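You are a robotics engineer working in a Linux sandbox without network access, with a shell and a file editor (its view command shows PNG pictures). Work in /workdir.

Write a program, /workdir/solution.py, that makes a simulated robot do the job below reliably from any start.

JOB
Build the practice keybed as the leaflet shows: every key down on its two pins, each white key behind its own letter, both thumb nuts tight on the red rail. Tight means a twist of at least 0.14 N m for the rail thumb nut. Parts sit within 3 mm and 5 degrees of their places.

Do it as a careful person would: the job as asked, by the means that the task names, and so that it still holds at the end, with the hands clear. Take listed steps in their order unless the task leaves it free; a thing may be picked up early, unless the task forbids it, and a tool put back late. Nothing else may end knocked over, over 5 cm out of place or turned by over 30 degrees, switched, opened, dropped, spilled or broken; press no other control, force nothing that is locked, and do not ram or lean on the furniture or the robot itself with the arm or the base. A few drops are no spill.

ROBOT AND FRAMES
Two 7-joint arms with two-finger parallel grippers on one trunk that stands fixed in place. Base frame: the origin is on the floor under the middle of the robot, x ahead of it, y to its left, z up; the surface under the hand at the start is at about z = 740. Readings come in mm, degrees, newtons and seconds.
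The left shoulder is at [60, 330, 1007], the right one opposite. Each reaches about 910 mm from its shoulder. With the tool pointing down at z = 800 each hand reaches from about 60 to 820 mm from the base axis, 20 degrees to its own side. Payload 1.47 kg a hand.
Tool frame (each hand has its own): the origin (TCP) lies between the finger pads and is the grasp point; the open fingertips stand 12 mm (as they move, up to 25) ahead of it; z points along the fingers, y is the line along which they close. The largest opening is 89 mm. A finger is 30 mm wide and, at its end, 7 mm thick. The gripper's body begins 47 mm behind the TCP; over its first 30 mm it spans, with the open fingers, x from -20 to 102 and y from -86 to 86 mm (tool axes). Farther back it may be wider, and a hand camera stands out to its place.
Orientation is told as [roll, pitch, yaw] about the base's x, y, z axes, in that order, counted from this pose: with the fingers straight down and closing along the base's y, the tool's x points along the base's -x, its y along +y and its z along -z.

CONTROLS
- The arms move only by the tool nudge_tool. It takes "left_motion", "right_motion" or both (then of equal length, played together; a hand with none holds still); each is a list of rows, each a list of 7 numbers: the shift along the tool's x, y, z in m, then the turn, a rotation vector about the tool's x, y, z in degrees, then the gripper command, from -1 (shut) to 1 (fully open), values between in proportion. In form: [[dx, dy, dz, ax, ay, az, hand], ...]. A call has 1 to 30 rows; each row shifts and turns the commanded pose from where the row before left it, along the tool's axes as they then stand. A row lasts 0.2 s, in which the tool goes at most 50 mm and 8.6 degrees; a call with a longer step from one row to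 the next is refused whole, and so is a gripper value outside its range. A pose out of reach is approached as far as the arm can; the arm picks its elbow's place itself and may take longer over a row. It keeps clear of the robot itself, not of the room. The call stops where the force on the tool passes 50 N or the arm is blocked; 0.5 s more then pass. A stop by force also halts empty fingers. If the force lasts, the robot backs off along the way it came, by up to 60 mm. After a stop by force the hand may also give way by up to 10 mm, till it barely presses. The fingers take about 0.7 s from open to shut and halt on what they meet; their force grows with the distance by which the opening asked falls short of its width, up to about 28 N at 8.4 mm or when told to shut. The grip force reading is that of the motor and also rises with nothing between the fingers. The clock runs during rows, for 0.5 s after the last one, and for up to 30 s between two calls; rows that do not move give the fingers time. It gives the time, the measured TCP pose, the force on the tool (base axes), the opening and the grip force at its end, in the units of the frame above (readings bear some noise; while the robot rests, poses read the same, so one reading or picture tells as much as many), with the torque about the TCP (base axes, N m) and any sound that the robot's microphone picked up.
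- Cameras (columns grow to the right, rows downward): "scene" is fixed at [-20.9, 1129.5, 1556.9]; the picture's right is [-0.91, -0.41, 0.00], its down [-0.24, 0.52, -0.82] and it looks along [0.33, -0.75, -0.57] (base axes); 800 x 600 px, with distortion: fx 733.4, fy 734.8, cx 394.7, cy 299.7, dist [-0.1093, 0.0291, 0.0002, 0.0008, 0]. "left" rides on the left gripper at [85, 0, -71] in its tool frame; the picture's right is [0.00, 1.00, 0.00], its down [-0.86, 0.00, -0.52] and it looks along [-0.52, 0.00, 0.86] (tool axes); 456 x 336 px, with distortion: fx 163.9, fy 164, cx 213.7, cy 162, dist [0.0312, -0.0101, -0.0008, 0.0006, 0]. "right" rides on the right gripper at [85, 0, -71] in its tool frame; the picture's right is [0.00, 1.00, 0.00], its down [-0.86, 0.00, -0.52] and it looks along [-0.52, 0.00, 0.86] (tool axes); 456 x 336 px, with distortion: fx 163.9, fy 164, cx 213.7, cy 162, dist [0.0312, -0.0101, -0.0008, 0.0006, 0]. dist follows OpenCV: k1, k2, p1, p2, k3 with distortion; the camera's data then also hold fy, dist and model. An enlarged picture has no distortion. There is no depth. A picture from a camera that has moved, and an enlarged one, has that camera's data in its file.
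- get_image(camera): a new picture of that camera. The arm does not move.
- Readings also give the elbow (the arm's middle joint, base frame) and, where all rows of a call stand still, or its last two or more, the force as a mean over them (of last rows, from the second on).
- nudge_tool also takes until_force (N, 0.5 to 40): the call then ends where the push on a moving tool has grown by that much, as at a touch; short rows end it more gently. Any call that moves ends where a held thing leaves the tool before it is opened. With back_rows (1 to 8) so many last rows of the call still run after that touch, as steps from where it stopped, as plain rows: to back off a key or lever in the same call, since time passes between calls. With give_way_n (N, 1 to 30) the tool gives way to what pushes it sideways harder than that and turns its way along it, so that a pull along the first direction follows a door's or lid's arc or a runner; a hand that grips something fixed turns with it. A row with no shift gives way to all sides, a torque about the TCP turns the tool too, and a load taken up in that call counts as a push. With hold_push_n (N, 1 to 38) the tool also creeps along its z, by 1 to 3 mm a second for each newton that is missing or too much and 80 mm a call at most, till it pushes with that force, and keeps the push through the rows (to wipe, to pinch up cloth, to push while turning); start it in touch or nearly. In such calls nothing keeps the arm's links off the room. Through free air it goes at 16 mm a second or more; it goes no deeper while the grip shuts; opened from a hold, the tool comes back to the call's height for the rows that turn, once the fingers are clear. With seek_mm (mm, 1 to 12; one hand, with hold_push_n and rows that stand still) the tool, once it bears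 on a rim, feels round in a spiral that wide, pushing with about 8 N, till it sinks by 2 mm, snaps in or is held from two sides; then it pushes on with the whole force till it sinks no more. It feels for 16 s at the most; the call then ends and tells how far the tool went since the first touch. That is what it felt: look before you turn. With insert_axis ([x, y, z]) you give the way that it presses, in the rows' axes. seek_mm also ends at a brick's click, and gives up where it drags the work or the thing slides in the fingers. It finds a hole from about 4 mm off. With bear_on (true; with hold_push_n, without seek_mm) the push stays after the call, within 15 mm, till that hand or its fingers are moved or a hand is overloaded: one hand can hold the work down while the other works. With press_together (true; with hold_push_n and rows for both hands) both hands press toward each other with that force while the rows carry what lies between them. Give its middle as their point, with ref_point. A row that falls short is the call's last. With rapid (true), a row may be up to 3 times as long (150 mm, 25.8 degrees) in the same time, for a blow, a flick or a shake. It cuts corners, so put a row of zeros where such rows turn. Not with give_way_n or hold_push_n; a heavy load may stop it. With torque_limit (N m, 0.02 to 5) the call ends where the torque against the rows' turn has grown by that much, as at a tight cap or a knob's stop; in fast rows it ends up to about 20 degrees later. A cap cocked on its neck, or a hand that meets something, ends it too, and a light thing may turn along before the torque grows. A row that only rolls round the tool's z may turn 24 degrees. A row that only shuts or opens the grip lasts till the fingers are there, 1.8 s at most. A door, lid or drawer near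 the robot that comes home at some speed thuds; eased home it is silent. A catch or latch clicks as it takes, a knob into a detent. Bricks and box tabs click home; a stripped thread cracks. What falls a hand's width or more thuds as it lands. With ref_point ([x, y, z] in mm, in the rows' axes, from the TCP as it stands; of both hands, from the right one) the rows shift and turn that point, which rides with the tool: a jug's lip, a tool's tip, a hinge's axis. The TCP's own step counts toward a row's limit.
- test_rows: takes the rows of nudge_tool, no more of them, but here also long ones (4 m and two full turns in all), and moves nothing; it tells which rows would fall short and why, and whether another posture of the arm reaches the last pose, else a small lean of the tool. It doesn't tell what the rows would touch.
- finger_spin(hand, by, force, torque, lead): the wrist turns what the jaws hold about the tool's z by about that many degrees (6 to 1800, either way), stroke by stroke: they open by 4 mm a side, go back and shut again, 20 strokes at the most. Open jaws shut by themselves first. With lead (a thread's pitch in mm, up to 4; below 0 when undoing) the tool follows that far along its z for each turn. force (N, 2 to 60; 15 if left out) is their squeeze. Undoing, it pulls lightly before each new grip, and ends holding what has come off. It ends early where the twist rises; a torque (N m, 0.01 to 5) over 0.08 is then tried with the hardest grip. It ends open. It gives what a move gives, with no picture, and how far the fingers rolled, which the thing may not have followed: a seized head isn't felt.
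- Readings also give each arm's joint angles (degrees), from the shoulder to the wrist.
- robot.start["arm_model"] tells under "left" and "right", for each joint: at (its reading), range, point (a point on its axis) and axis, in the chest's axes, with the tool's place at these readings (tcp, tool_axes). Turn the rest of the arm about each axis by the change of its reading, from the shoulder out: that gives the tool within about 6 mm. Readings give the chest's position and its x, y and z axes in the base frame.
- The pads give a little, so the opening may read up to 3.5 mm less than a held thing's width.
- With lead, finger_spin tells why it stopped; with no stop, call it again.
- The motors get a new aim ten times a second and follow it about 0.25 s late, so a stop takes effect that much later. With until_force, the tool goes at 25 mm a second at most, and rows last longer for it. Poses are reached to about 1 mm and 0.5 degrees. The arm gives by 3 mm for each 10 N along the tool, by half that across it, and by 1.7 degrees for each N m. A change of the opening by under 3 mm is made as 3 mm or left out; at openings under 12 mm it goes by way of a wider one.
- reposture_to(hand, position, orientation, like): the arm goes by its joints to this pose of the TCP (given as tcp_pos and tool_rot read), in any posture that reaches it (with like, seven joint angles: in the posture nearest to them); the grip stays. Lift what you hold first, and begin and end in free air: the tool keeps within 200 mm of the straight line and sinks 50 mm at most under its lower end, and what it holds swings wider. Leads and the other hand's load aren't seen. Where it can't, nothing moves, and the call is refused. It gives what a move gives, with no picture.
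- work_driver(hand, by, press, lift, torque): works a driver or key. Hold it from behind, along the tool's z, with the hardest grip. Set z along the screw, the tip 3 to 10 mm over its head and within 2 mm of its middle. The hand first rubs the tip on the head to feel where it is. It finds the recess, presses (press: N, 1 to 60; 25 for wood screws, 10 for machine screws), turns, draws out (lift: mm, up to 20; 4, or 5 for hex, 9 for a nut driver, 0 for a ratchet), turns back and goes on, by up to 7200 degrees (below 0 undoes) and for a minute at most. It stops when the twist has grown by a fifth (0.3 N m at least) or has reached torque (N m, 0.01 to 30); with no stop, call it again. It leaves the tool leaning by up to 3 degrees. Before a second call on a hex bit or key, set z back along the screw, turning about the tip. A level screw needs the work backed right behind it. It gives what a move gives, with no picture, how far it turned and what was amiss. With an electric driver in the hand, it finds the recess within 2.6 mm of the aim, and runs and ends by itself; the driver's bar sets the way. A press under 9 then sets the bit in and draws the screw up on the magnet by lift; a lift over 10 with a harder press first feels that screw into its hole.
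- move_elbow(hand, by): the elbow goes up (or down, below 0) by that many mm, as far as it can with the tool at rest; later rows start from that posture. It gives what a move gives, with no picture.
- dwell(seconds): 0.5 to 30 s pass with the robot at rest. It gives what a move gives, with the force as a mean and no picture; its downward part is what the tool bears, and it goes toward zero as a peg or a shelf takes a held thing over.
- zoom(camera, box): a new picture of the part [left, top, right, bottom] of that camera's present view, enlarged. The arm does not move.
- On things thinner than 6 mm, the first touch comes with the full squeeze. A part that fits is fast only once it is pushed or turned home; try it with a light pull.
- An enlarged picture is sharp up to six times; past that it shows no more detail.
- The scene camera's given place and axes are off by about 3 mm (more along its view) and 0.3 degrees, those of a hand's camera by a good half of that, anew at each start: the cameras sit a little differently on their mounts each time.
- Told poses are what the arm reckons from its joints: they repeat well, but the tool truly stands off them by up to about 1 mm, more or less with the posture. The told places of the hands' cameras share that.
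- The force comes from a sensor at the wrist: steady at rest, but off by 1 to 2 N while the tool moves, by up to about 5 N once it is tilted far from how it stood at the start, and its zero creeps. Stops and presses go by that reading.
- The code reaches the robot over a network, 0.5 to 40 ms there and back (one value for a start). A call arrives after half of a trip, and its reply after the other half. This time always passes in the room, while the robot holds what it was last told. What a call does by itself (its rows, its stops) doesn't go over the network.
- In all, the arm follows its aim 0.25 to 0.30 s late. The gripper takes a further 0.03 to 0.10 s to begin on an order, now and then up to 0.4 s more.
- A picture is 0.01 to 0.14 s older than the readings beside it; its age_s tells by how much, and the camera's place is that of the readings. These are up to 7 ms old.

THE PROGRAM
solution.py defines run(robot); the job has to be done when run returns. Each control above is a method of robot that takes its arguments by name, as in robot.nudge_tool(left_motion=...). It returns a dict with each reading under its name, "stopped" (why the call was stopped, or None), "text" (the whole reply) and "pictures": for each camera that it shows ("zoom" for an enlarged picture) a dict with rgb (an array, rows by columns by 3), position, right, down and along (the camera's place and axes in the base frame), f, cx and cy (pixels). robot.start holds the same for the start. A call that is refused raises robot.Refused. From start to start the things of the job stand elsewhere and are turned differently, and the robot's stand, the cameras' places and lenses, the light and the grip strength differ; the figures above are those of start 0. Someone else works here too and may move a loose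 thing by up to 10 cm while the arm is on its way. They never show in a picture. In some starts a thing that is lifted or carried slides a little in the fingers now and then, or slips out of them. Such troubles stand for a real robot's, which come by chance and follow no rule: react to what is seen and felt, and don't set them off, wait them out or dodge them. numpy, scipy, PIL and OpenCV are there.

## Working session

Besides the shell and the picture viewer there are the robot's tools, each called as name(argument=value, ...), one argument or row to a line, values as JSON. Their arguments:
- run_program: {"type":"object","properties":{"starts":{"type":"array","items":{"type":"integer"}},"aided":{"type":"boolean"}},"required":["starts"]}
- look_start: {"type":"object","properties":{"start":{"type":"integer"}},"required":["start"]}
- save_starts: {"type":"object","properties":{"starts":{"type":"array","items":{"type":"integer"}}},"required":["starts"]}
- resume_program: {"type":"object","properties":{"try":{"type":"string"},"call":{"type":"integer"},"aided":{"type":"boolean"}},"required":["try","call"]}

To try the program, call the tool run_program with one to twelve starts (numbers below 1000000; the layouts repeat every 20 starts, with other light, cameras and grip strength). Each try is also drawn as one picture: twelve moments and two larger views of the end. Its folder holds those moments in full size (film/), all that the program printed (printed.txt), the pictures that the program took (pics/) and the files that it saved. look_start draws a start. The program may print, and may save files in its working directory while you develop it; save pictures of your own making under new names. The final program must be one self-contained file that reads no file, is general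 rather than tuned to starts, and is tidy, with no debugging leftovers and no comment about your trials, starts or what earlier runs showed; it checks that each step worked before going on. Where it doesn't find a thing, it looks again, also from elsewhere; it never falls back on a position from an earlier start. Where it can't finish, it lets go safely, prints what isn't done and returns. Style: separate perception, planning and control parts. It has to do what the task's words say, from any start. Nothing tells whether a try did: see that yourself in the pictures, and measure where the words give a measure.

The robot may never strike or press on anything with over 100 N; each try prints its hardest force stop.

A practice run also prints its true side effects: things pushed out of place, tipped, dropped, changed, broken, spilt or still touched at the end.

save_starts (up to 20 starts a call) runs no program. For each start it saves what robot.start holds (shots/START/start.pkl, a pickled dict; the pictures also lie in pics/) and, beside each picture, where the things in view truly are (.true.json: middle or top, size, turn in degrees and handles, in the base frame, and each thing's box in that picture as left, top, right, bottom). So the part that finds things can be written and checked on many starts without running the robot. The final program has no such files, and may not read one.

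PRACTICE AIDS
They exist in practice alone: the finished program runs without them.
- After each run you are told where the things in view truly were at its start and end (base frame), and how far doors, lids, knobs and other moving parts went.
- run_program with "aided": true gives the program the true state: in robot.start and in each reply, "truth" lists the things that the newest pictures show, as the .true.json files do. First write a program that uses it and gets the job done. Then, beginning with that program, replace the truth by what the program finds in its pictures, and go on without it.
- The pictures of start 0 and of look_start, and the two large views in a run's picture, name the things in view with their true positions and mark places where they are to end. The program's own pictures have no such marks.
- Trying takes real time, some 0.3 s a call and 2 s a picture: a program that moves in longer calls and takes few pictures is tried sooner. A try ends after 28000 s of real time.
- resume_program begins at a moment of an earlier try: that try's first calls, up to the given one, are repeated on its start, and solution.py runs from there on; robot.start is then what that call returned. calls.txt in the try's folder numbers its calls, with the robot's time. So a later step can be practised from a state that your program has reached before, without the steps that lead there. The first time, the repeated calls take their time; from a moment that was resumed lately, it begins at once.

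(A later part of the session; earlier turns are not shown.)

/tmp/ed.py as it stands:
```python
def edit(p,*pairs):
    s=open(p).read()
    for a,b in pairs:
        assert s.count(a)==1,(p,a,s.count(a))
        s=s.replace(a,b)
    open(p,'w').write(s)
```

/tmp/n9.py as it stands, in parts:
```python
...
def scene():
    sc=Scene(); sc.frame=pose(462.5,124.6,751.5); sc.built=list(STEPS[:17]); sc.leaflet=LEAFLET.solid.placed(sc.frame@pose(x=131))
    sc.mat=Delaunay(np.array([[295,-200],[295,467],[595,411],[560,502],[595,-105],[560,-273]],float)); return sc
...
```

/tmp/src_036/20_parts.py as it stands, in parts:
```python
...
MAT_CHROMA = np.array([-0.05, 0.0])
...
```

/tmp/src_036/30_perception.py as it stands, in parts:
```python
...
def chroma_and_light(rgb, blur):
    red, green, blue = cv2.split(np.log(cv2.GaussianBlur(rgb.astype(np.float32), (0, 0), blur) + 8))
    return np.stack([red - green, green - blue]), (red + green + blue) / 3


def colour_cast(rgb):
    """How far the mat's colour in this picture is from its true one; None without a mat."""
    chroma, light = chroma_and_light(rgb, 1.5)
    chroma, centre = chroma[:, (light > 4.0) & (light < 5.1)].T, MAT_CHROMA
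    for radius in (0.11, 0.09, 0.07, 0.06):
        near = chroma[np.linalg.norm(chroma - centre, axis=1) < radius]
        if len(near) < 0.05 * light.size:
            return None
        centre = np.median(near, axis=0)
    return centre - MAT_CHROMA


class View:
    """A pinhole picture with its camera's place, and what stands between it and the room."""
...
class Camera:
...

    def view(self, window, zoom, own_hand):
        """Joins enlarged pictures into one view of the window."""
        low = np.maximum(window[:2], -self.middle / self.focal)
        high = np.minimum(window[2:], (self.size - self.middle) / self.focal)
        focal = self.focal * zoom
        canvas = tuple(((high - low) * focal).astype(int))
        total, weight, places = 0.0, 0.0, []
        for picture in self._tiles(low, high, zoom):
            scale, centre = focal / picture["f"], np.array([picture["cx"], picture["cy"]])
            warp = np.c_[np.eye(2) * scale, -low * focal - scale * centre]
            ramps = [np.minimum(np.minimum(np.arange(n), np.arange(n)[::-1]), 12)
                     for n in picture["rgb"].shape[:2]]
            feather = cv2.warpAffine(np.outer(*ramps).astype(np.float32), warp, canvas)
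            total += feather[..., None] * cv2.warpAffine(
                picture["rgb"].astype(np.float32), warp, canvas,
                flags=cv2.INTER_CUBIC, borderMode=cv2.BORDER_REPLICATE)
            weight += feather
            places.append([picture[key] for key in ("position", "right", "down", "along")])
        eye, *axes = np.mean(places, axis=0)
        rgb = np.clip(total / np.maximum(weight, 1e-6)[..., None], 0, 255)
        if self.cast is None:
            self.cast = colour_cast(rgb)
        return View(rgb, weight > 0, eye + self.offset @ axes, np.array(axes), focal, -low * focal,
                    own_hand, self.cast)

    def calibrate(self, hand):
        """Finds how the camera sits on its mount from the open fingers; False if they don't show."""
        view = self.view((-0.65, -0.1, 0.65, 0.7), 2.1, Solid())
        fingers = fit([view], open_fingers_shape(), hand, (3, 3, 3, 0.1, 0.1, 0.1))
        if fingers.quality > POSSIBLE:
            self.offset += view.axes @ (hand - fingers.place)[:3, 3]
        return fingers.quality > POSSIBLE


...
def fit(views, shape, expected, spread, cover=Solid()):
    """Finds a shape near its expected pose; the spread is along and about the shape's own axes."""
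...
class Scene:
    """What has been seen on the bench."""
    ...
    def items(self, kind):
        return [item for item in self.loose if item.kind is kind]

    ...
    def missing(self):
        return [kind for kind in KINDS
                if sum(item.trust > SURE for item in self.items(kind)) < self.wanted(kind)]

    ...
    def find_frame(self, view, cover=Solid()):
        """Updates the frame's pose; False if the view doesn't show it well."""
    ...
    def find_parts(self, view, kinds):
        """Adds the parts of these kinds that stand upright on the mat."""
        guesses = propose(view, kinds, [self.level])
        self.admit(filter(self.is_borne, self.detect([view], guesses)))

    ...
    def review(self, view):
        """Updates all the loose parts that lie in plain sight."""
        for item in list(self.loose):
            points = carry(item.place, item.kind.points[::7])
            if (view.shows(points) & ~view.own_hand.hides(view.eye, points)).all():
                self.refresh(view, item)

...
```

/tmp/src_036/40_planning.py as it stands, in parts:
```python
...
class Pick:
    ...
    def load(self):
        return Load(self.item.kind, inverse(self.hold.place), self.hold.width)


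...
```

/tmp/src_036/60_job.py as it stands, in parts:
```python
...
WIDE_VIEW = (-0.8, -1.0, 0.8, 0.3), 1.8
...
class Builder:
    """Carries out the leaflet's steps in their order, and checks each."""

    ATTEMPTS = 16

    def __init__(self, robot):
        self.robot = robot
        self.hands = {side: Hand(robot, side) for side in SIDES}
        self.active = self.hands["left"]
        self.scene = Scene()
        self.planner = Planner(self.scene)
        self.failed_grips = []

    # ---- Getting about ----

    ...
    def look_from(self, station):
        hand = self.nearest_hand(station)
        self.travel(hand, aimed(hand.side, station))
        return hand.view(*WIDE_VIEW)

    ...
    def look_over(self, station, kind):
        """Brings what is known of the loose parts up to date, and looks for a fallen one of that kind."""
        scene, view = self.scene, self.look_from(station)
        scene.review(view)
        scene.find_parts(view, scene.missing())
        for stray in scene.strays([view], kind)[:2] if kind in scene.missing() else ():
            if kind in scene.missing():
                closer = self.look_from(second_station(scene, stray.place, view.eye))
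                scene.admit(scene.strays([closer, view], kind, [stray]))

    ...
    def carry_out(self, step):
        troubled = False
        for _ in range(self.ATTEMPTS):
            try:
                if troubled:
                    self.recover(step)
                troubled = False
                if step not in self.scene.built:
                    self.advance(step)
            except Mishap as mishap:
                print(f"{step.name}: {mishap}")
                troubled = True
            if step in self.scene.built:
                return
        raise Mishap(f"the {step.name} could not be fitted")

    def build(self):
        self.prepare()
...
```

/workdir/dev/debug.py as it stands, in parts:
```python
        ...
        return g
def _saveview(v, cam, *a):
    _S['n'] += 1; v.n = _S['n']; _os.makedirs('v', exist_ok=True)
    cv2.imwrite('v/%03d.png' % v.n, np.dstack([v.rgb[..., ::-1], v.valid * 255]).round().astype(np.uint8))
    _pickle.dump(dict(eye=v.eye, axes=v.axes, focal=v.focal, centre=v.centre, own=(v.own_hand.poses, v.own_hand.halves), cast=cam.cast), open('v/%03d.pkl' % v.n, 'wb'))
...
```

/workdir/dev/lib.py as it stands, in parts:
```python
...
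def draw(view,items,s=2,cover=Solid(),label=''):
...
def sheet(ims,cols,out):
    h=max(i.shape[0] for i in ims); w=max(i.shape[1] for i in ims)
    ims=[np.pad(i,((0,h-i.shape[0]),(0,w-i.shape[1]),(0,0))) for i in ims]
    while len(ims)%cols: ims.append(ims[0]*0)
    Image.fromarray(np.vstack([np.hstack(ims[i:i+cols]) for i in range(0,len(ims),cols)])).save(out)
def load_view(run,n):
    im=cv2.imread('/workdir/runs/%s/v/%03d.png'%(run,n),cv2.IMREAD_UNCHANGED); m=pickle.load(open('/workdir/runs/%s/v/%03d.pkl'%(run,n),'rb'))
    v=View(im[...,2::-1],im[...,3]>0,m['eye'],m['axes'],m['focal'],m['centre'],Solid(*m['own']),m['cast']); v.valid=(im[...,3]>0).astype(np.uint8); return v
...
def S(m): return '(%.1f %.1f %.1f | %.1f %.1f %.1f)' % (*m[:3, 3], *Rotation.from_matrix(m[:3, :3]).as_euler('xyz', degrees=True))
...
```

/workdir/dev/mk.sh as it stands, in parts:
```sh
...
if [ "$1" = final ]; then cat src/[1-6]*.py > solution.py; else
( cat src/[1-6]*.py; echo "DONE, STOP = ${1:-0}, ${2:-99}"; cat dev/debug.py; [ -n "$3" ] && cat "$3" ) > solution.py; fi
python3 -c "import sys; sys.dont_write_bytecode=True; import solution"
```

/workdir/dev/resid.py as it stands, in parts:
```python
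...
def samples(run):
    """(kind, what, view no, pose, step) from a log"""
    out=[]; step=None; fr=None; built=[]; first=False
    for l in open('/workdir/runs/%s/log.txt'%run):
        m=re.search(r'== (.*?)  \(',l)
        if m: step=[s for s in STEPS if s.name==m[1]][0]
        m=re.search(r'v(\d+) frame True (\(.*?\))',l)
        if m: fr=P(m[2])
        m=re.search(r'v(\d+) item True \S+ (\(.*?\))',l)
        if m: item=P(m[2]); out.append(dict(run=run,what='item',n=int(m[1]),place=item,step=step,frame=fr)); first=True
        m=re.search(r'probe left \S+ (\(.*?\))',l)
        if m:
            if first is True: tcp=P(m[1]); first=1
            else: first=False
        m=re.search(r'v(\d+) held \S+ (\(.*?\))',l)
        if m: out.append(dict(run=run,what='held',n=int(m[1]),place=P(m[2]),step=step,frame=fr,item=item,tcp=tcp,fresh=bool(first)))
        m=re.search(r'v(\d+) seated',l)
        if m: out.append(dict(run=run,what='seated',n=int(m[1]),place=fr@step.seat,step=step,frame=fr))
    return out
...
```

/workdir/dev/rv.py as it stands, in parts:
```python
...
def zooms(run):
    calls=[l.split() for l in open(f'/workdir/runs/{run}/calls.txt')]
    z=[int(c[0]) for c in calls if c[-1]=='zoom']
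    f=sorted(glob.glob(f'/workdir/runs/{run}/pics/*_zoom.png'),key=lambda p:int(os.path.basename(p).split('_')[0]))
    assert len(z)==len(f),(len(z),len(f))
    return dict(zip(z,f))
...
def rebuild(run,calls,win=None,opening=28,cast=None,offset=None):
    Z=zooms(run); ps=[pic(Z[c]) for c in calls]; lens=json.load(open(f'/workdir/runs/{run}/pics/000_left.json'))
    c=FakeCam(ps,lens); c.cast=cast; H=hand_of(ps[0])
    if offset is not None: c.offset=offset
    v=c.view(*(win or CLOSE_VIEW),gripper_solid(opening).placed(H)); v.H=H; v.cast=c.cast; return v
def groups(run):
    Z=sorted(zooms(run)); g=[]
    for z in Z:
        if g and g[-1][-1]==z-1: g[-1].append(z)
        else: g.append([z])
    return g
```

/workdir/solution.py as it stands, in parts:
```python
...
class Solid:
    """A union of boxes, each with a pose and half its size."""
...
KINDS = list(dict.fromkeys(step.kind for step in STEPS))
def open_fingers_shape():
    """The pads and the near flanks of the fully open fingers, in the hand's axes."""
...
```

```bash
cd /workdir && cat > /tmp/b3.py <<'E'
exec(open('/workdir/dev/rv.py').read())
import pickle
def new_cast(rgb, info=False):
    chroma, light = chroma_and_light(rgb, 1.5)
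    chroma, areas = chroma[:, (light > 3.7) & (light < 5.2)].T[::5], []
    for centre in MAT_CHROMA + np.outer(np.linspace(-2, 2, 9), (0.06, 0.08)):
        for radius in (0.07, 0.06, 0.05, 0.05):
            near = chroma[np.linalg.norm(chroma - centre, axis=1) < radius]
            if len(near) < 0.06 * light.size / 5: break
            centre = np.median(near, axis=0)
        else:
            areas.append((centre - MAT_CHROMA, 5*len(near)/light.size))
    return min(areas, key=lambda a: a[0].sum(), default=(None,0))
seen={}
for d in sorted(glob.glob('/workdir/runs/0*_start*')):
    s=int(d.split('start')[1])
    if os.path.exists(d+'/v/006.png') and open(d+'/log.txt').read().find('calib')>=0: seen[s]=d
    elif os.path.exists(d+'/calls.txt') and int(os.path.basename(d)[:3]) in (30,36): seen[s]=d
f=lambda c: 'None' if c is None else '%+.2f %+.2f'%tuple(c)
for s,d in sorted(seen.items()):
    run=os.path.basename(d)
    if os.path.exists(d+'/v/006.png'):
        ims=[np.array(Image.open(d+'/v/%03d.png'%n))[...,:3] for n in range(1,7)]
        old=[pickle.load(open(d+'/v/%03d.pkl'%n,'rb')).get('cast') for n in (3,6)]
    else:
        G=groups(run)[:6]; vs=[rebuild(run,g,win=WIDE_VIEW if len(g)>2 else ((-0.65, -0.1, 0.65, 0.7), 2.1),opening=88) for g in G]
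        ims=[v.rgb for v in vs]; old=[vs[0].cast,vs[1].cast]
    new=[new_cast(i) for i in ims[2:]]
    print('%3d'%s,'old L',f(old[0]),'R',f(old[1]),'| new L',' '.join('%s (%.2f)'%(f(c),a) for c,a in new[:3]),' R %s (%.2f)'%(f(new[3][0]),new[3][1]))
E
time python3 /tmp/b3.py
```

```text
  0 old L -0.01 -0.00 R -0.04 -0.01 | new L -0.00 +0.01 (0.43) -0.00 +0.01 (0.42) -0.00 +0.00 (0.28)  R -0.02 +0.00 (0.27)
  1 old L -0.02 -0.05 R -0.05 -0.07 | new L -0.02 -0.05 (0.29) -0.02 -0.04 (0.42) -0.02 -0.04 (0.28)  R -0.04 -0.06 (0.27)
  2 old L +0.00 -0.02 R +0.02 +0.01 | new L +0.01 -0.01 (0.41) +0.01 -0.01 (0.42) +0.01 -0.01 (0.28)  R +0.03 +0.02 (0.29)
  3 old L -0.01 +0.04 R +0.01 -0.01 | new L -0.01 +0.04 (0.27) -0.01 +0.05 (0.41) -0.01 +0.04 (0.29)  R +0.02 +0.00 (0.28)
  4 old L +0.01 -0.04 R -0.04 -0.06 | new L +0.02 -0.03 (0.42) +0.02 -0.03 (0.42) +0.02 -0.03 (0.28)  R -0.03 -0.04 (0.28)
  5 old L +0.00 -0.03 R -0.02 -0.03 | new L +0.00 -0.02 (0.34) +0.00 -0.02 (0.42) +0.00 -0.02 (0.28)  R -0.01 -0.01 (0.28)
  6 old L +0.04 +0.01 R -0.02 -0.03 | new L +0.04 +0.01 (0.35) +0.04 +0.02 (0.41) +0.03 +0.01 (0.27)  R -0.01 -0.02 (0.28)
  7 old L +0.02 -0.01 R -0.03 -0.06 | new L +0.01 -0.01 (0.34) +0.02 -0.01 (0.41) +0.01 -0.01 (0.29)  R -0.03 -0.04 (0.27)
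  8 old L -0.06 -0.06 R -0.04 -0.07 | new L -0.06 -0.05 (0.44) -0.06 -0.05 (0.42) -0.06 -0.06 (0.28)  R -0.03 -0.05 (0.28)
  9 old L -0.00 -0.02 R -0.06 -0.06 | new L -0.00 -0.02 (0.36) +0.00 -0.01 (0.41) -0.00 -0.02 (0.28)  R -0.05 -0.05 (0.28)
 10 old L +0.04 -0.02 R -0.01 -0.03 | new L +0.04 -0.02 (0.35) +0.04 -0.01 (0.35) +0.04 -0.01 (0.25)  R -0.00 -0.01 (0.26)
 11 old L -0.01 -0.01 R -0.04 -0.03 | new L -0.01 -0.01 (0.30) -0.01 -0.00 (0.41) -0.01 -0.01 (0.28)  R -0.04 -0.02 (0.28)
 12 old L -0.07 -0.07 R -0.04 -0.07 | new L -0.07 -0.07 (0.52) -0.07 -0.06 (0.58) -0.07 -0.07 (0.36)  R -0.04 -0.07 (0.37)
 14 old L -0.01 -0.04 R +0.01 -0.04 | new L -0.01 -0.04 (0.27) -0.01 -0.03 (0.42) -0.01 -0.03 (0.29)  R +0.02 -0.03 (0.27)
 15 old L -0.02 -0.07 R -0.06 -0.10 | new L -0.02 -0.07 (0.32) -0.02 -0.06 (0.41) -0.02 -0.07 (0.28)  R -0.05 -0.09 (0.27)
 20 old L +0.03 -0.01 R +0.02 +0.01 | new L +0.04 -0.01 (0.43) +0.04 -0.01 (0.42) +0.03 -0.01 (0.28)  R +0.04 +0.03 (0.28)
 21 old L -0.03 -0.06 R -0.00 -0.04 | new L -0.02 -0.05 (0.41) -0.02 -0.05 (0.52) -0.03 -0.06 (0.36)  R -0.00 -0.03 (0.35)
 33 old L +0.02 +0.05 R -0.03 -0.01 | new L +0.03 +0.05 (0.42) +0.03 +0.05 (0.41) +0.03 +0.05 (0.28)  R -0.01 +0.01 (0.27)
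 36 old L -0.01 -0.00 R +0.05 +0.02 | new L -0.01 -0.01 (0.48) -0.01 -0.01 (0.53) -0.02 -0.01 (0.34)  R +0.05 +0.02 (0.34)
 37 old L -0.02 -0.07 R -0.02 -0.06 | new L -0.02 -0.07 (0.31) -0.02 -0.07 (0.42) -0.02 -0.07 (0.28)  R -0.02 -0.05 (0.27)
 38 old L -0.03 -0.01 R -0.01 -0.01 | new L -0.03 -0.01 (0.37) -0.03 -0.01 (0.42) -0.03 -0.01 (0.28)  R +0.00 +0.01 (0.27)
 39 old L +0.01 +0.00 R -0.01 -0.01 | new L +0.02 +0.01 (0.24) +0.02 +0.01 (0.32) +0.02 +0.01 (0.26)  R -0.00 -0.01 (0.20)
 40 old L -0.01 -0.05 R -0.03 -0.06 | new L -0.01 -0.04 (0.43) -0.00 -0.04 (0.41) -0.01 -0.04 (0.28)  R -0.02 -0.05 (0.28)
 41 old L +0.02 +0.01 R -0.02 -0.04 | new L +0.02 +0.01 (0.28) +0.02 +0.02 (0.41) +0.02 +0.01 (0.27)  R -0.01 -0.03 (0.28)
 44 old L -0.02 -0.06 R -0.03 -0.07 | new L -0.01 -0.05 (0.42) -0.01 -0.05 (0.41) -0.01 -0.05 (0.28)  R -0.02 -0.06 (0.27)
 45 old L -0.01 -0.05 R +0.02 -0.01 | new L -0.02 -0.05 (0.34) -0.01 -0.05 (0.41) -0.02 -0.05 (0.28)  R +0.02 -0.00 (0.28)
 46 old L +0.03 +0.07 R +0.01 +0.05 | new L +0.03 +0.07 (0.35) +0.03 +0.07 (0.42) +0.02 +0.07 (0.27)  R +0.03 +0.08 (0.27)
 47 old L -0.01 -0.02 R +0.01 -0.04 | new L -0.00 -0.02 (0.35) -0.00 -0.01 (0.42) -0.01 -0.02 (0.29)  R +0.02 -0.03 (0.27)
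 51 old L -0.03 -0.03 R -0.03 -0.03 | new L -0.03 -0.03 (0.31) -0.03 -0.02 (0.42) -0.03 -0.02 (0.28)  R -0.02 -0.02 (0.27)
 53 old L +0.00 -0.04 R -0.04 -0.06 | new L +0.01 -0.03 (0.42) +0.01 -0.03 (0.42) +0.01 -0.03 (0.29)  R -0.03 -0.04 (0.27)
 54 old L -0.00 -0.00 R -0.02 -0.02 | new L -0.00 +0.00 (0.26) +0.00 +0.01 (0.42) -0.00 +0.00 (0.29)  R -0.01 -0.01 (0.27)
 55 old L +0.05 +0.08 R +0.06 +0.08 | new L -0.08 -0.12 (0.32) -0.08 -0.11 (0.42) -0.08 -0.12 (0.28)  R -0.06 -0.10 (0.26)
 56 old L -0.03 -0.03 R -0.01 -0.04 | new L -0.03 -0.03 (0.37) -0.03 -0.03 (0.42) -0.03 -0.03 (0.28)  R -0.00 -0.03 (0.28)
 59 old L -0.02 -0.02 R -0.04 -0.05 | new L -0.02 -0.02 (0.24) -0.02 -0.01 (0.32) -0.02 -0.02 (0.26)  R -0.03 -0.04 (0.21)
 60 old L -0.02 +0.00 R -0.01 -0.01 | new L -0.01 +0.01 (0.43) -0.01 +0.02 (0.41) -0.01 +0.01 (0.28)  R +0.00 +0.01 (0.27)
 61 old L +0.00 +0.00 R +0.01 -0.01 | new L +0.01 +0.00 (0.43) +0.01 +0.01 (0.57) +0.01 +0.00 (0.37)  R +0.01 -0.01 (0.36)
 62 old L -0.06 -0.10 R -0.05 -0.09 | new L -0.06 -0.09 (0.41) -0.05 -0.09 (0.42) -0.06 -0.09 (0.27)  R -0.05 -0.09 (0.28)
real	0m27.364s
user	0m21.650s
sys	0m0.890s
```

```bash
cd /workdir && python3 - <<'E'
import glob,os,cv2,numpy as np
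seen={}
for d in sorted(glob.glob('runs/0*_start*')):
    s=int(d.split('start')[1])
    if os.path.exists(d+'/pics/000_scene.png'): seen.setdefault(s,d)
for d in glob.glob('shots/*'): seen.setdefault(int(os.path.basename(d)),d)
ims=[]
for s,d in sorted(seen.items()):
    im=cv2.resize(cv2.imread(d+'/pics/000_scene.png'),(176,132),interpolation=cv2.INTER_AREA); cv2.putText(im,str(s),(2,14),0,.5,(0,255,255),1); ims.append(im)
while len(ims)%8: ims.append(0*ims[0])
cv2.imwrite('/tmp/w/a.png',np.vstack([np.hstack(ims[i:i+8]) for i in range(0,len(ims),8)]))
E
```

```text
(no output)
```

View /tmp/w/a.png

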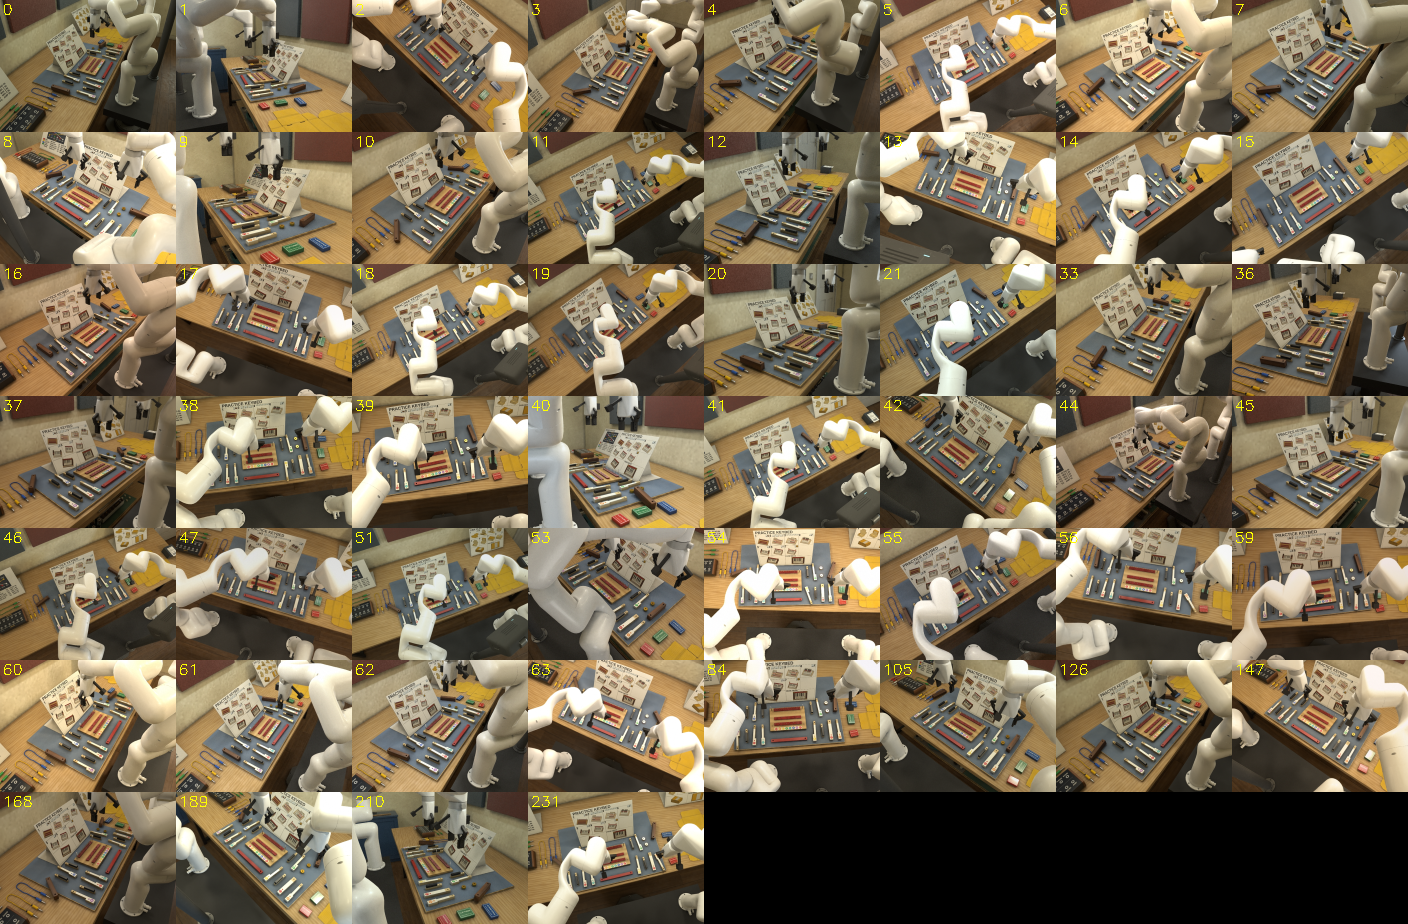

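```bash
cd /workdir && python3 - <<'E'
import sys; sys.path.insert(0,'/tmp')
from ed import edit
edit('src/30_perception.py',
('''    """How far the mat's colour in this picture is from its true one; None without a mat."""
    chroma, light = chroma_and_light(rgb, 1.5)
    chroma, centre = chroma[:, (light > 4.0) & (light < 5.1)].T, MAT_CHROMA
    for radius in (0.11, 0.09, 0.07, 0.06):
        near = chroma[np.linalg.norm(chroma - centre, axis=1) < radius]
        if len(near) < 0.05 * light.size:
            return None
        centre = np.median(near, axis=0)
    return centre - MAT_CHROMA
''','''    """How far the mat, the bluest large area of a picture, is from its true colour; None without one."""
    chroma, light = (layer[..., ::2, ::2] for layer in chroma_and_light(rgb, 1.5))
    chroma, casts = chroma[:, (light > 3.7) & (light < 5.2)].T - MAT_CHROMA, []
    for cast in np.outer(np.linspace(-2.5, 2.5, 11), (0.06, 0.08)):
        for radius in (0.07, 0.06, 0.05, 0.05):
            near = chroma[np.linalg.norm(chroma - cast, axis=1) < radius]
            if len(near) < 0.07 * light.size:
                break
            cast = np.median(near, axis=0)
        else:
            casts.append(cast)
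    return min(casts, key=sum, default=None)
'''),
('''        view = self.view((-0.65, -0.1, 0.65, 0.7), 2.1, Solid())
''','''        view = self.view((-0.65, -0.1, 0.65, 0.7), 2.1, Solid(), shows_mat=False)
'''),
('''    def view(self, window, zoom, own_hand):
        """Joins enlarged pictures into one view of the window."""
''','''    def view(self, window, zoom, own_hand, shows_mat=True):
        """Joins enlarged pictures into one view of the window; the first of the mat tells the cast."""
'''),
('''        if self.cast is None:
''','''        if self.cast is None and shows_mat:
'''))
edit('src/60_job.py',
('''    ATTEMPTS = 16
''','''    ATTEMPTS, LOOKS = 16, 25    # for one step
'''),
('''        self.failed_grips = []

''','''        self.failed_grips, self.looks = [], 0

'''),
('''        scene, view = self.scene, self.look_from(station)
        scene.review(view)
''','''        scene, view = self.scene, self.look_from(station)
        self.looks += 1
        scene.review(view)
'''),
('''        troubled = False
        for _ in range(self.ATTEMPTS):
''','''        troubled, self.looks = False, 0
        for _ in range(self.ATTEMPTS):
'''),
('''            if step in self.scene.built:
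                return
        raise''','''            if step in self.scene.built:
                return
            if self.looks > self.LOOKS:
                break
        raise'''))
edit('dev/debug.py',("def _saveview(v, cam, *a):","def _saveview(v, cam, *a, **k):"))
E
dev/mk.sh final; awk 'length>110' solution.py | wc -l; head -12 dev/lib.py | cut -c1-160
grep -c " parts " runs/034_start61/log.txt; grep -n "^.\{7\}==\| parts " runs/034_start61/log.txt | cut -c1-50 | awk '{print $3,$4,$5,$6}' | uniq -c | head -50 | tr '\n' ';'
cat > /tmp/b4.py <<'E'
exec(open('/workdir/dev/rv.py').read())
run='036_start55'; G=groups(run)
for g in G[:2]:
    v=rebuild(run,g,win=((-0.65, -0.1, 0.65, 0.7), 2.1),opening=88); v=View(v.rgb,v.valid>0,v.eye,v.axes,v.focal,v.centre,Solid(),None) if 0 else v
    H=v.H; w=View(v.rgb,np.ones(v.rgb.shape[:2],bool),v.eye,v.axes,v.focal,v.centre,Solid(),None)
    print('fingers, no cast',round(fit([w],open_fingers_shape(),H,(3,3,3,.1,.1,.1)).quality,2))
sc=Scene(); v=rebuild(run,G[2],win=WIDE_VIEW,opening=88); c=v.cast; print(c, sc.find_frame(v), S(sc.frame))
vs=[rebuild(run,G[3],win=WIDE_VIEW,opening=88,cast=c),rebuild(run,G[4],win=WIDE_VIEW,opening=88,cast=c),rebuild(run,G[5],win=WIDE_VIEW,opening=88)]
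print(vs[2].cast); sc.find_frame(vs[0])
for v in vs: sc.find_parts(v,KINDS)
for i in sc.loose: print(i.kind.name,'%.2f'%i.trust,S(i.place))
print([k.name for k in sc.missing()])
E
time python3 /tmp/b4.py
```

```text
0
import pickle,glob,sys,time,os
for f in sorted(glob.glob('/workdir/src/[1-6]*.py')): exec(compile(open(f).read(),f,'exec'))
from PIL import Image
np.set_printoptions(suppress=True,linewidth=170,precision=2)
FLIP=np.diag([-1.,1,-1])
def old_view(m):
    p,R,w=m['tool']; H=np.eye(4); H[:3,:3]=R@FLIP; H[:3,3]=p
    return View(m['rgb'],m['valid'],m['position'],np.array([m['right'],m['down'],m['along']]),m['f'],np.array([m['cx'],m['cy']]),hand_solid(w).placed(H),colour_
def draw(view,items,s=2,cover=Solid(),label=''):
    im=cv2.resize(view.rgb.astype(np.uint8),None,fx=s,fy=s,interpolation=cv2.INTER_CUBIC)
    for it in items:
        shape,place,txt=it[:3]; cov=it[3] if len(it)>3 else cover
13
      1 v4 parts False missing;      1 v5 parts False missing;      1 v6 parts False missing;      2 == left thumb nut;      1 v10 parts False thumb;      1 == left thumb nut;      1 v12 parts False thumb;      1 == left thumb nut;      1 v14 parts False thumb;      3 == left thumb nut;      1 v18 parts False missing;      1 == left thumb nut;      1 v21 parts False thumb;      1 == left thumb nut;      1 v24 parts False thumb;      2 == left thumb nut;      1 v27 parts False missing;      1 == left thumb nut;      1 v29 parts False missing;      1 == left thumb nut;      1 v32 parts False thumb;      1 == left thumb nut;      1 v35 parts False thumb;      1 == left thumb nut;fingers, no cast 0.66
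fingers, no cast 0.72
[-0.08 -0.12] True (474.4 230.1 750.7 | -0.0 -0.0 0.3)
[-0.06 -0.1 ]
low C key 0.99 (371.1 459.6 750.1 | -0.0 0.0 -3.8)
D key 0.91 (375.6 -115.1 750.4 | -0.0 0.0 0.9)
E key 0.97 (372.4 55.7 750.0 | -0.0 0.0 -2.8)
F key 0.93 (545.5 0.5 750.3 | -0.0 0.0 4.2)
G key 0.98 (371.4 403.7 750.1 | -0.0 0.0 0.2)
A key 0.97 (544.1 460.4 750.3 | -0.0 0.0 -3.8)
B key 0.99 (370.5 571.6 750.1 | 0.0 0.0 1.3)
high C key 0.97 (375.3 -59.3 750.5 | -0.0 -0.0 -0.8)
sharp 1.00 (371.0 515.6 750.3 | 0.0 0.0 2.4)
sharp 0.98 (543.9 516.4 750.3 | 0.0 0.0 -0.9)
sharp 0.92 (544.3 404.4 750.3 | 0.0 0.0 1.1)
sharp 0.90 (375.4 -4.0 750.3 | -0.0 -0.0 1.1)
sharp 0.85 (548.4 53.1 750.3 | -0.0 0.0 1.3)
cheek block 0.95 (525.4 595.4 750.3 | -0.0 0.0 -1.3)
cheek block 0.92 (548.3 -114.7 750.2 | 0.0 -0.0 -0.3)
rail 1.01 (324.7 229.3 750.1 | -0.0 -0.0 90.3)
thumb nut 0.96 (584.7 -46.0 750.3 | -0.0 -0.0 -0.0)
thumb nut 0.96 (515.4 -59.0 750.3 | -0.0 -0.0 -0.0)
[]
real	0m24.016s
user	0m31.336s
sys	0m0.236s
```

```bash
cd /workdir && rm -rf /tmp/src_037 && cp -r src /tmp/src_037 && md5sum solution.py && grep -c "development only" solution.py
```

```text
4e1291e3e3704888910b779bc083372b  solution.py
0
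```

run_program(
  starts=[55,43,48,49],
)

```text
start 55: the program ran to its end; ended at 844 s after 513 calls; force stops 0; side effects: none; picture: runs/037_start55/film.png
truly, at the start (base frame, mm): key frame middle [476.0, 230.0, 788.0], turned -90.0 degrees; low c piano key middle [371.0, 459.0, 761.0], turned -94.0 degrees; d piano key middle [375.0, -113.0, 761.0], turned -89.0 degrees; e piano key middle [374.0, 55.0, 761.0], turned -93.0 degrees; f piano key middle [547.0, 0.0, 761.0], turned -86.0 degrees; g piano key middle [372.0, 403.0, 761.0], turned -90.0 degrees; a piano key middle [544.0, 460.0, 761.0], turned -94.0 degrees; b piano key middle [371.0, 571.0, 761.0], turned -89.0 degrees; high c piano key middle [374.0, -57.0, 761.0], turned -91.0 degrees; sharp piano key middle [545.0, 404.0, 766.0], turned -89.0 degrees; sharp piano key middle [371.0, 515.0, 766.0], turned -88.0 degrees; sharp piano key middle [544.0, 516.0, 766.0], turned -91.0 degrees; sharp piano key middle [374.0, -1.0, 766.0], turned -90.0 degrees; sharp piano key middle [547.0, 56.0, 766.0], turned -89.0 degrees; cheek block middle [526.0, 595.0, 769.0], turned 89.0 degrees; cheek block middle [547.0, -112.0, 769.0], turned -90.0 degrees
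truly, at the end (base frame, mm): key frame middle [477.0, 230.0, 788.0], turned -89.0 degrees; low c piano key middle [486.0, 313.0, 785.0], turned -89.0 degrees; d piano key middle [486.0, 289.0, 785.0], turned -89.0 degrees; e piano key middle [486.0, 266.0, 785.0], turned -89.0 degrees; f piano key middle [487.0, 242.0, 785.0], turned -89.0 degrees; g piano key middle [487.0, 219.0, 785.0], turned -89.0 degrees; a piano key middle [488.0, 195.0, 785.0], turned -89.0 degrees; b piano key middle [487.0, 172.0, 785.0], turned -89.0 degrees; high c piano key middle [488.0, 148.0, 785.0], turned -89.0 degrees; sharp piano key middle [510.0, 304.0, 790.0], turned -89.0 degrees; sharp piano key middle [512.0, 180.0, 790.0], turned -89.0 degrees; sharp piano key middle [511.0, 234.0, 790.0], turned -89.0 degrees; sharp piano key middle [511.0, 207.0, 790.0], turned -89.0 degrees; sharp piano key middle [510.0, 275.0, 790.0], turned -89.0 degrees; cheek block middle [485.0, 339.0, 786.0], turned 91.0 degrees; cheek block middle [488.0, 121.0, 786.0], turned -89.0 degrees
right cheek block: the cheek block is no longer where it was
The keybed is built.

start 43: the program ran to its end; ended at 821 s after 486 calls; force stops 0; side effects: none; picture: runs/037_start43/film.png
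truly, at the start (base frame, mm): key frame middle [537.0, 166.0, 788.0], turned -89.0 degrees; low c piano key middle [431.0, 395.0, 761.0], turned -93.0 degrees; d piano key middle [438.0, -177.0, 761.0], turned -88.0 degrees; e piano key middle [436.0, -9.0, 761.0], turned -92.0 degrees; f piano key middle [609.0, -63.0, 761.0], turned -85.0 degrees; g piano key middle [432.0, 339.0, 761.0], turned -89.0 degrees; a piano key middle [604.0, 397.0, 761.0], turned -93.0 degrees; b piano key middle [430.0, 507.0, 761.0], turned -88.0 degrees; high c piano key middle [437.0, -121.0, 761.0], turned -90.0 degrees; sharp piano key middle [605.0, 341.0, 766.0], turned -88.0 degrees; sharp piano key middle [431.0, 451.0, 766.0], turned -87.0 degrees; sharp piano key middle [604.0, 453.0, 766.0], turned -90.0 degrees; sharp piano key middle [436.0, -65.0, 766.0], turned -89.0 degrees; sharp piano key middle [609.0, -7.0, 766.0], turned -88.0 degrees; cheek block middle [661.0, 535.0, 769.0], turned 132.0 degrees; cheek block middle [653.0, -214.0, 771.0], turned 137.0 degrees
truly, at the end (base frame, mm): key frame middle [537.0, 166.0, 788.0], turned -89.0 degrees; low c piano key middle [547.0, 249.0, 785.0], turned -89.0 degrees; d piano key middle [547.0, 225.0, 785.0], turned -89.0 degrees; e piano key middle [548.0, 202.0, 785.0], turned -89.0 degrees; f piano key middle [548.0, 178.0, 785.0], turned -89.0 degrees; g piano key middle [547.0, 154.0, 785.0], turned -89.0 degrees; a piano key middle [547.0, 131.0, 785.0], turned -89.0 degrees; b piano key middle [548.0, 108.0, 785.0], turned -89.0 degrees; high c piano key middle [548.0, 84.0, 785.0], turned -89.0 degrees; sharp piano key middle [571.0, 240.0, 790.0], turned -89.0 degrees; sharp piano key middle [572.0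, 116.0, 790.0], turned -90.0 degrees; sharp piano key middle [571.0, 211.0, 790.0], turned -89.0 degrees; sharp piano key middle [571.0, 170.0, 790.0], turned -89.0 degrees; sharp piano key middle [570.0, 143.0, 790.0], turned -89.0 degrees; cheek block middle [546.0, 275.0, 786.0], turned 91.0 degrees; cheek block middle [548.0, 58.0, 786.0], turned -89.0 degrees
The keybed is built.

start 48: the program ran to its end; ended at 787 s after 476 calls; force stops 0; side effects: none; picture: runs/037_start48/film.png
truly, at the start (base frame, mm): key frame middle [413.0, 75.0, 788.0], turned -90.0 degrees; low c piano key middle [310.0, 305.0, 761.0], turned -94.0 degrees; d piano key middle [310.0, -267.0, 761.0], turned -89.0 degrees; e piano key middle [310.0, -99.0, 761.0], turned -93.0 degrees; f piano key middle [483.0, -155.0, 761.0], turned -86.0 degrees; g piano key middle [310.0, 249.0, 761.0], turned -90.0 degrees; a piano key middle [483.0, 305.0, 761.0], turned -94.0 degrees; b piano key middle [310.0, 417.0, 761.0], turned -89.0 degrees; high c piano key middle [310.0, -211.0, 761.0], turned -91.0 degrees; sharp piano key middle [483.0, 249.0, 766.0], turned -89.0 degrees; sharp piano key middle [310.0, 361.0, 766.0], turned -88.0 degrees; sharp piano key middle [483.0, 361.0, 766.0], turned -91.0 degrees; sharp piano key middle [310.0, -155.0, 766.0], turned -90.0 degrees; sharp piano key middle [483.0, -99.0, 766.0], turned -89.0 degrees; cheek block middle [484.0, 451.0, 769.0], turned 56.0 degrees; cheek block middle [534.0, -323.0, 767.0], turned 15.0 degrees
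truly, at the end (base frame, mm): key frame middle [413.0, 76.0, 788.0], turned -90.0 degrees; low c piano key middle [423.0, 158.0, 785.0], turned -90.0 degrees; d piano key middle [423.0, 134.0, 785.0], turned -90.0 degrees; e piano key middle [423.0, 111.0, 785.0], turned -90.0 degrees; f piano key middle [424.0, 87.0, 785.0], turned -90.0 degrees; g piano key middle [423.0, 64.0, 785.0], turned -90.0 degrees; a piano key middle [423.0, 40.0, 785.0], turned -90.0 degrees; b piano key middle [423.0, 17.0, 785.0], turned -90.0 degrees; high c piano key middle [423.0, -7.0, 785.0], turned -90.0 degrees; sharp piano key middle [447.0, 149.0, 790.0], turned -90.0 degrees; sharp piano key middle [447.0, 25.0, 790.0], turned -90.0 degrees; sharp piano key middle [446.0, 79.0, 790.0], turned -90.0 degrees; sharp piano key middle [447.0, 52.0, 790.0], turned -90.0 degrees; sharp piano key middle [447.0, 120.0, 790.0], turned -90.0 degrees; cheek block middle [423.0, -33.0, 786.0], turned -90.0 degrees; cheek block middle [423.0, 184.0, 786.0], turned 90.0 degrees
The keybed is built.

start 49: the program ran to its end; ended at 955 s after 532 calls; force stops 0; side effects: none; picture: runs/037_start49/film.png
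truly, at the start (base frame, mm): key frame middle [463.0, 125.0, 788.0], turned -90.0 degrees; low c piano key middle [360.0, 355.0, 761.0], turned -94.0 degrees; d piano key middle [360.0, -217.0, 761.0], turned -89.0 degrees; e piano key middle [360.0, -49.0, 761.0], turned -93.0 degrees; f piano key middle [533.0, -105.0, 761.0], turned -86.0 degrees; g piano key middle [360.0, 299.0, 761.0], turned -90.0 degrees; a piano key middle [533.0, 355.0, 761.0], turned -94.0 degrees; b piano key middle [360.0, 467.0, 761.0], turned -89.0 degrees; high c piano key middle [360.0, -161.0, 761.0], turned -91.0 degrees; sharp piano key middle [533.0, 299.0, 766.0], turned -89.0 degrees; sharp piano key middle [360.0, 411.0, 766.0], turned -88.0 degrees; sharp piano key middle [533.0, 411.0, 766.0], turned -91.0 degrees; sharp piano key middle [360.0, -105.0, 766.0], turned -90.0 degrees; sharp piano key middle [533.0, -49.0, 766.0], turned -89.0 degrees; cheek block middle [556.0, 495.0, 769.0], turned -55.0 degrees; cheek block middle [658.0, -175.0, 769.0], turned -68.0 degrees
truly, at the end (base frame, mm): key frame middle [463.0, 126.0, 788.0], turned -89.0 degrees; low c piano key middle [472.0, 208.0, 785.0], turned -89.0 degrees; d piano key middle [473.0, 185.0, 785.0], turned -90.0 degrees; e piano key middle [473.0, 161.0, 785.0], turned -89.0 degrees; f piano key middle [474.0, 138.0, 785.0], turned -90.0 degrees; g piano key middle [474.0, 114.0, 785.0], turned -89.0 degrees; a piano key middle [474.0, 91.0, 785.0], turned -89.0 degrees; b piano key middle [474.0, 67.0, 785.0], turned -89.0 degrees; high c piano key middle [474.0, 44.0, 785.0], turned -89.0 degrees; sharp piano key middle [497.0, 199.0, 790.0], turned -90.0 degrees; sharp piano key middle [498.0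, 76.0, 790.0], turned -90.0 degrees; sharp piano key middle [497.0, 129.0, 790.0], turned -90.0 degrees; sharp piano key middle [497.0, 103.0, 790.0], turned -90.0 degrees; sharp piano key middle [497.0, 171.0, 790.0], turned -89.0 degrees; cheek block middle [472.0, 235.0, 786.0], turned -90.0 degrees; cheek block middle [475.0, 17.0, 786.0], turned -90.0 degrees
The keybed is built.
```

```bash
cd /workdir && cat > /tmp/b5.py <<'E'
exec(open('/workdir/dev/rv.py').read())
ims=[]
for run in sys.argv[1:]:
    G=groups(run); calls=[l.split() for l in open(f'/workdir/runs/{run}/calls.txt')]
    spins=[int(c[0]) for c in calls if c[-1]=='finger_spin']
    print(run,'spin calls',spins)
    after=[]
    for s in spins:
        g=next(g for g in G if g[0]>s)
        if g not in after: after.append(g)
    for g in after[-2:]:
        v=rebuild(run,g); im=draw(v,[],0.85,label=f'{run[4:]} #{g[0]}'); ims.append(im)
sheet(ims,4,'/tmp/w/a.png')
E
python3 /tmp/b5.py 037_start55 037_start43 037_start48 037_start49; ls runs/037_start49 runs/037_start49/film
```

```text
037_start55 spin calls [479, 481, 483, 507, 509]
037_start43 spin calls [445, 447, 449, 478, 480, 482]
037_start48 spin calls [443, 445, 470, 472]
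037_start49 spin calls [492, 494, 496, 524, 526, 528]
runs/037_start49:
calls.txt
film
film.png
pics
printed.txt
solution.py

runs/037_start49/film:
00_0s.png
01_50s.png
02_81s.png
03_105s.png
04_133s.png
05_166s.png
06_221s.png
07_314s.png
08_403s.png
09_499s.png
10_734s.png
11_955s.png
```

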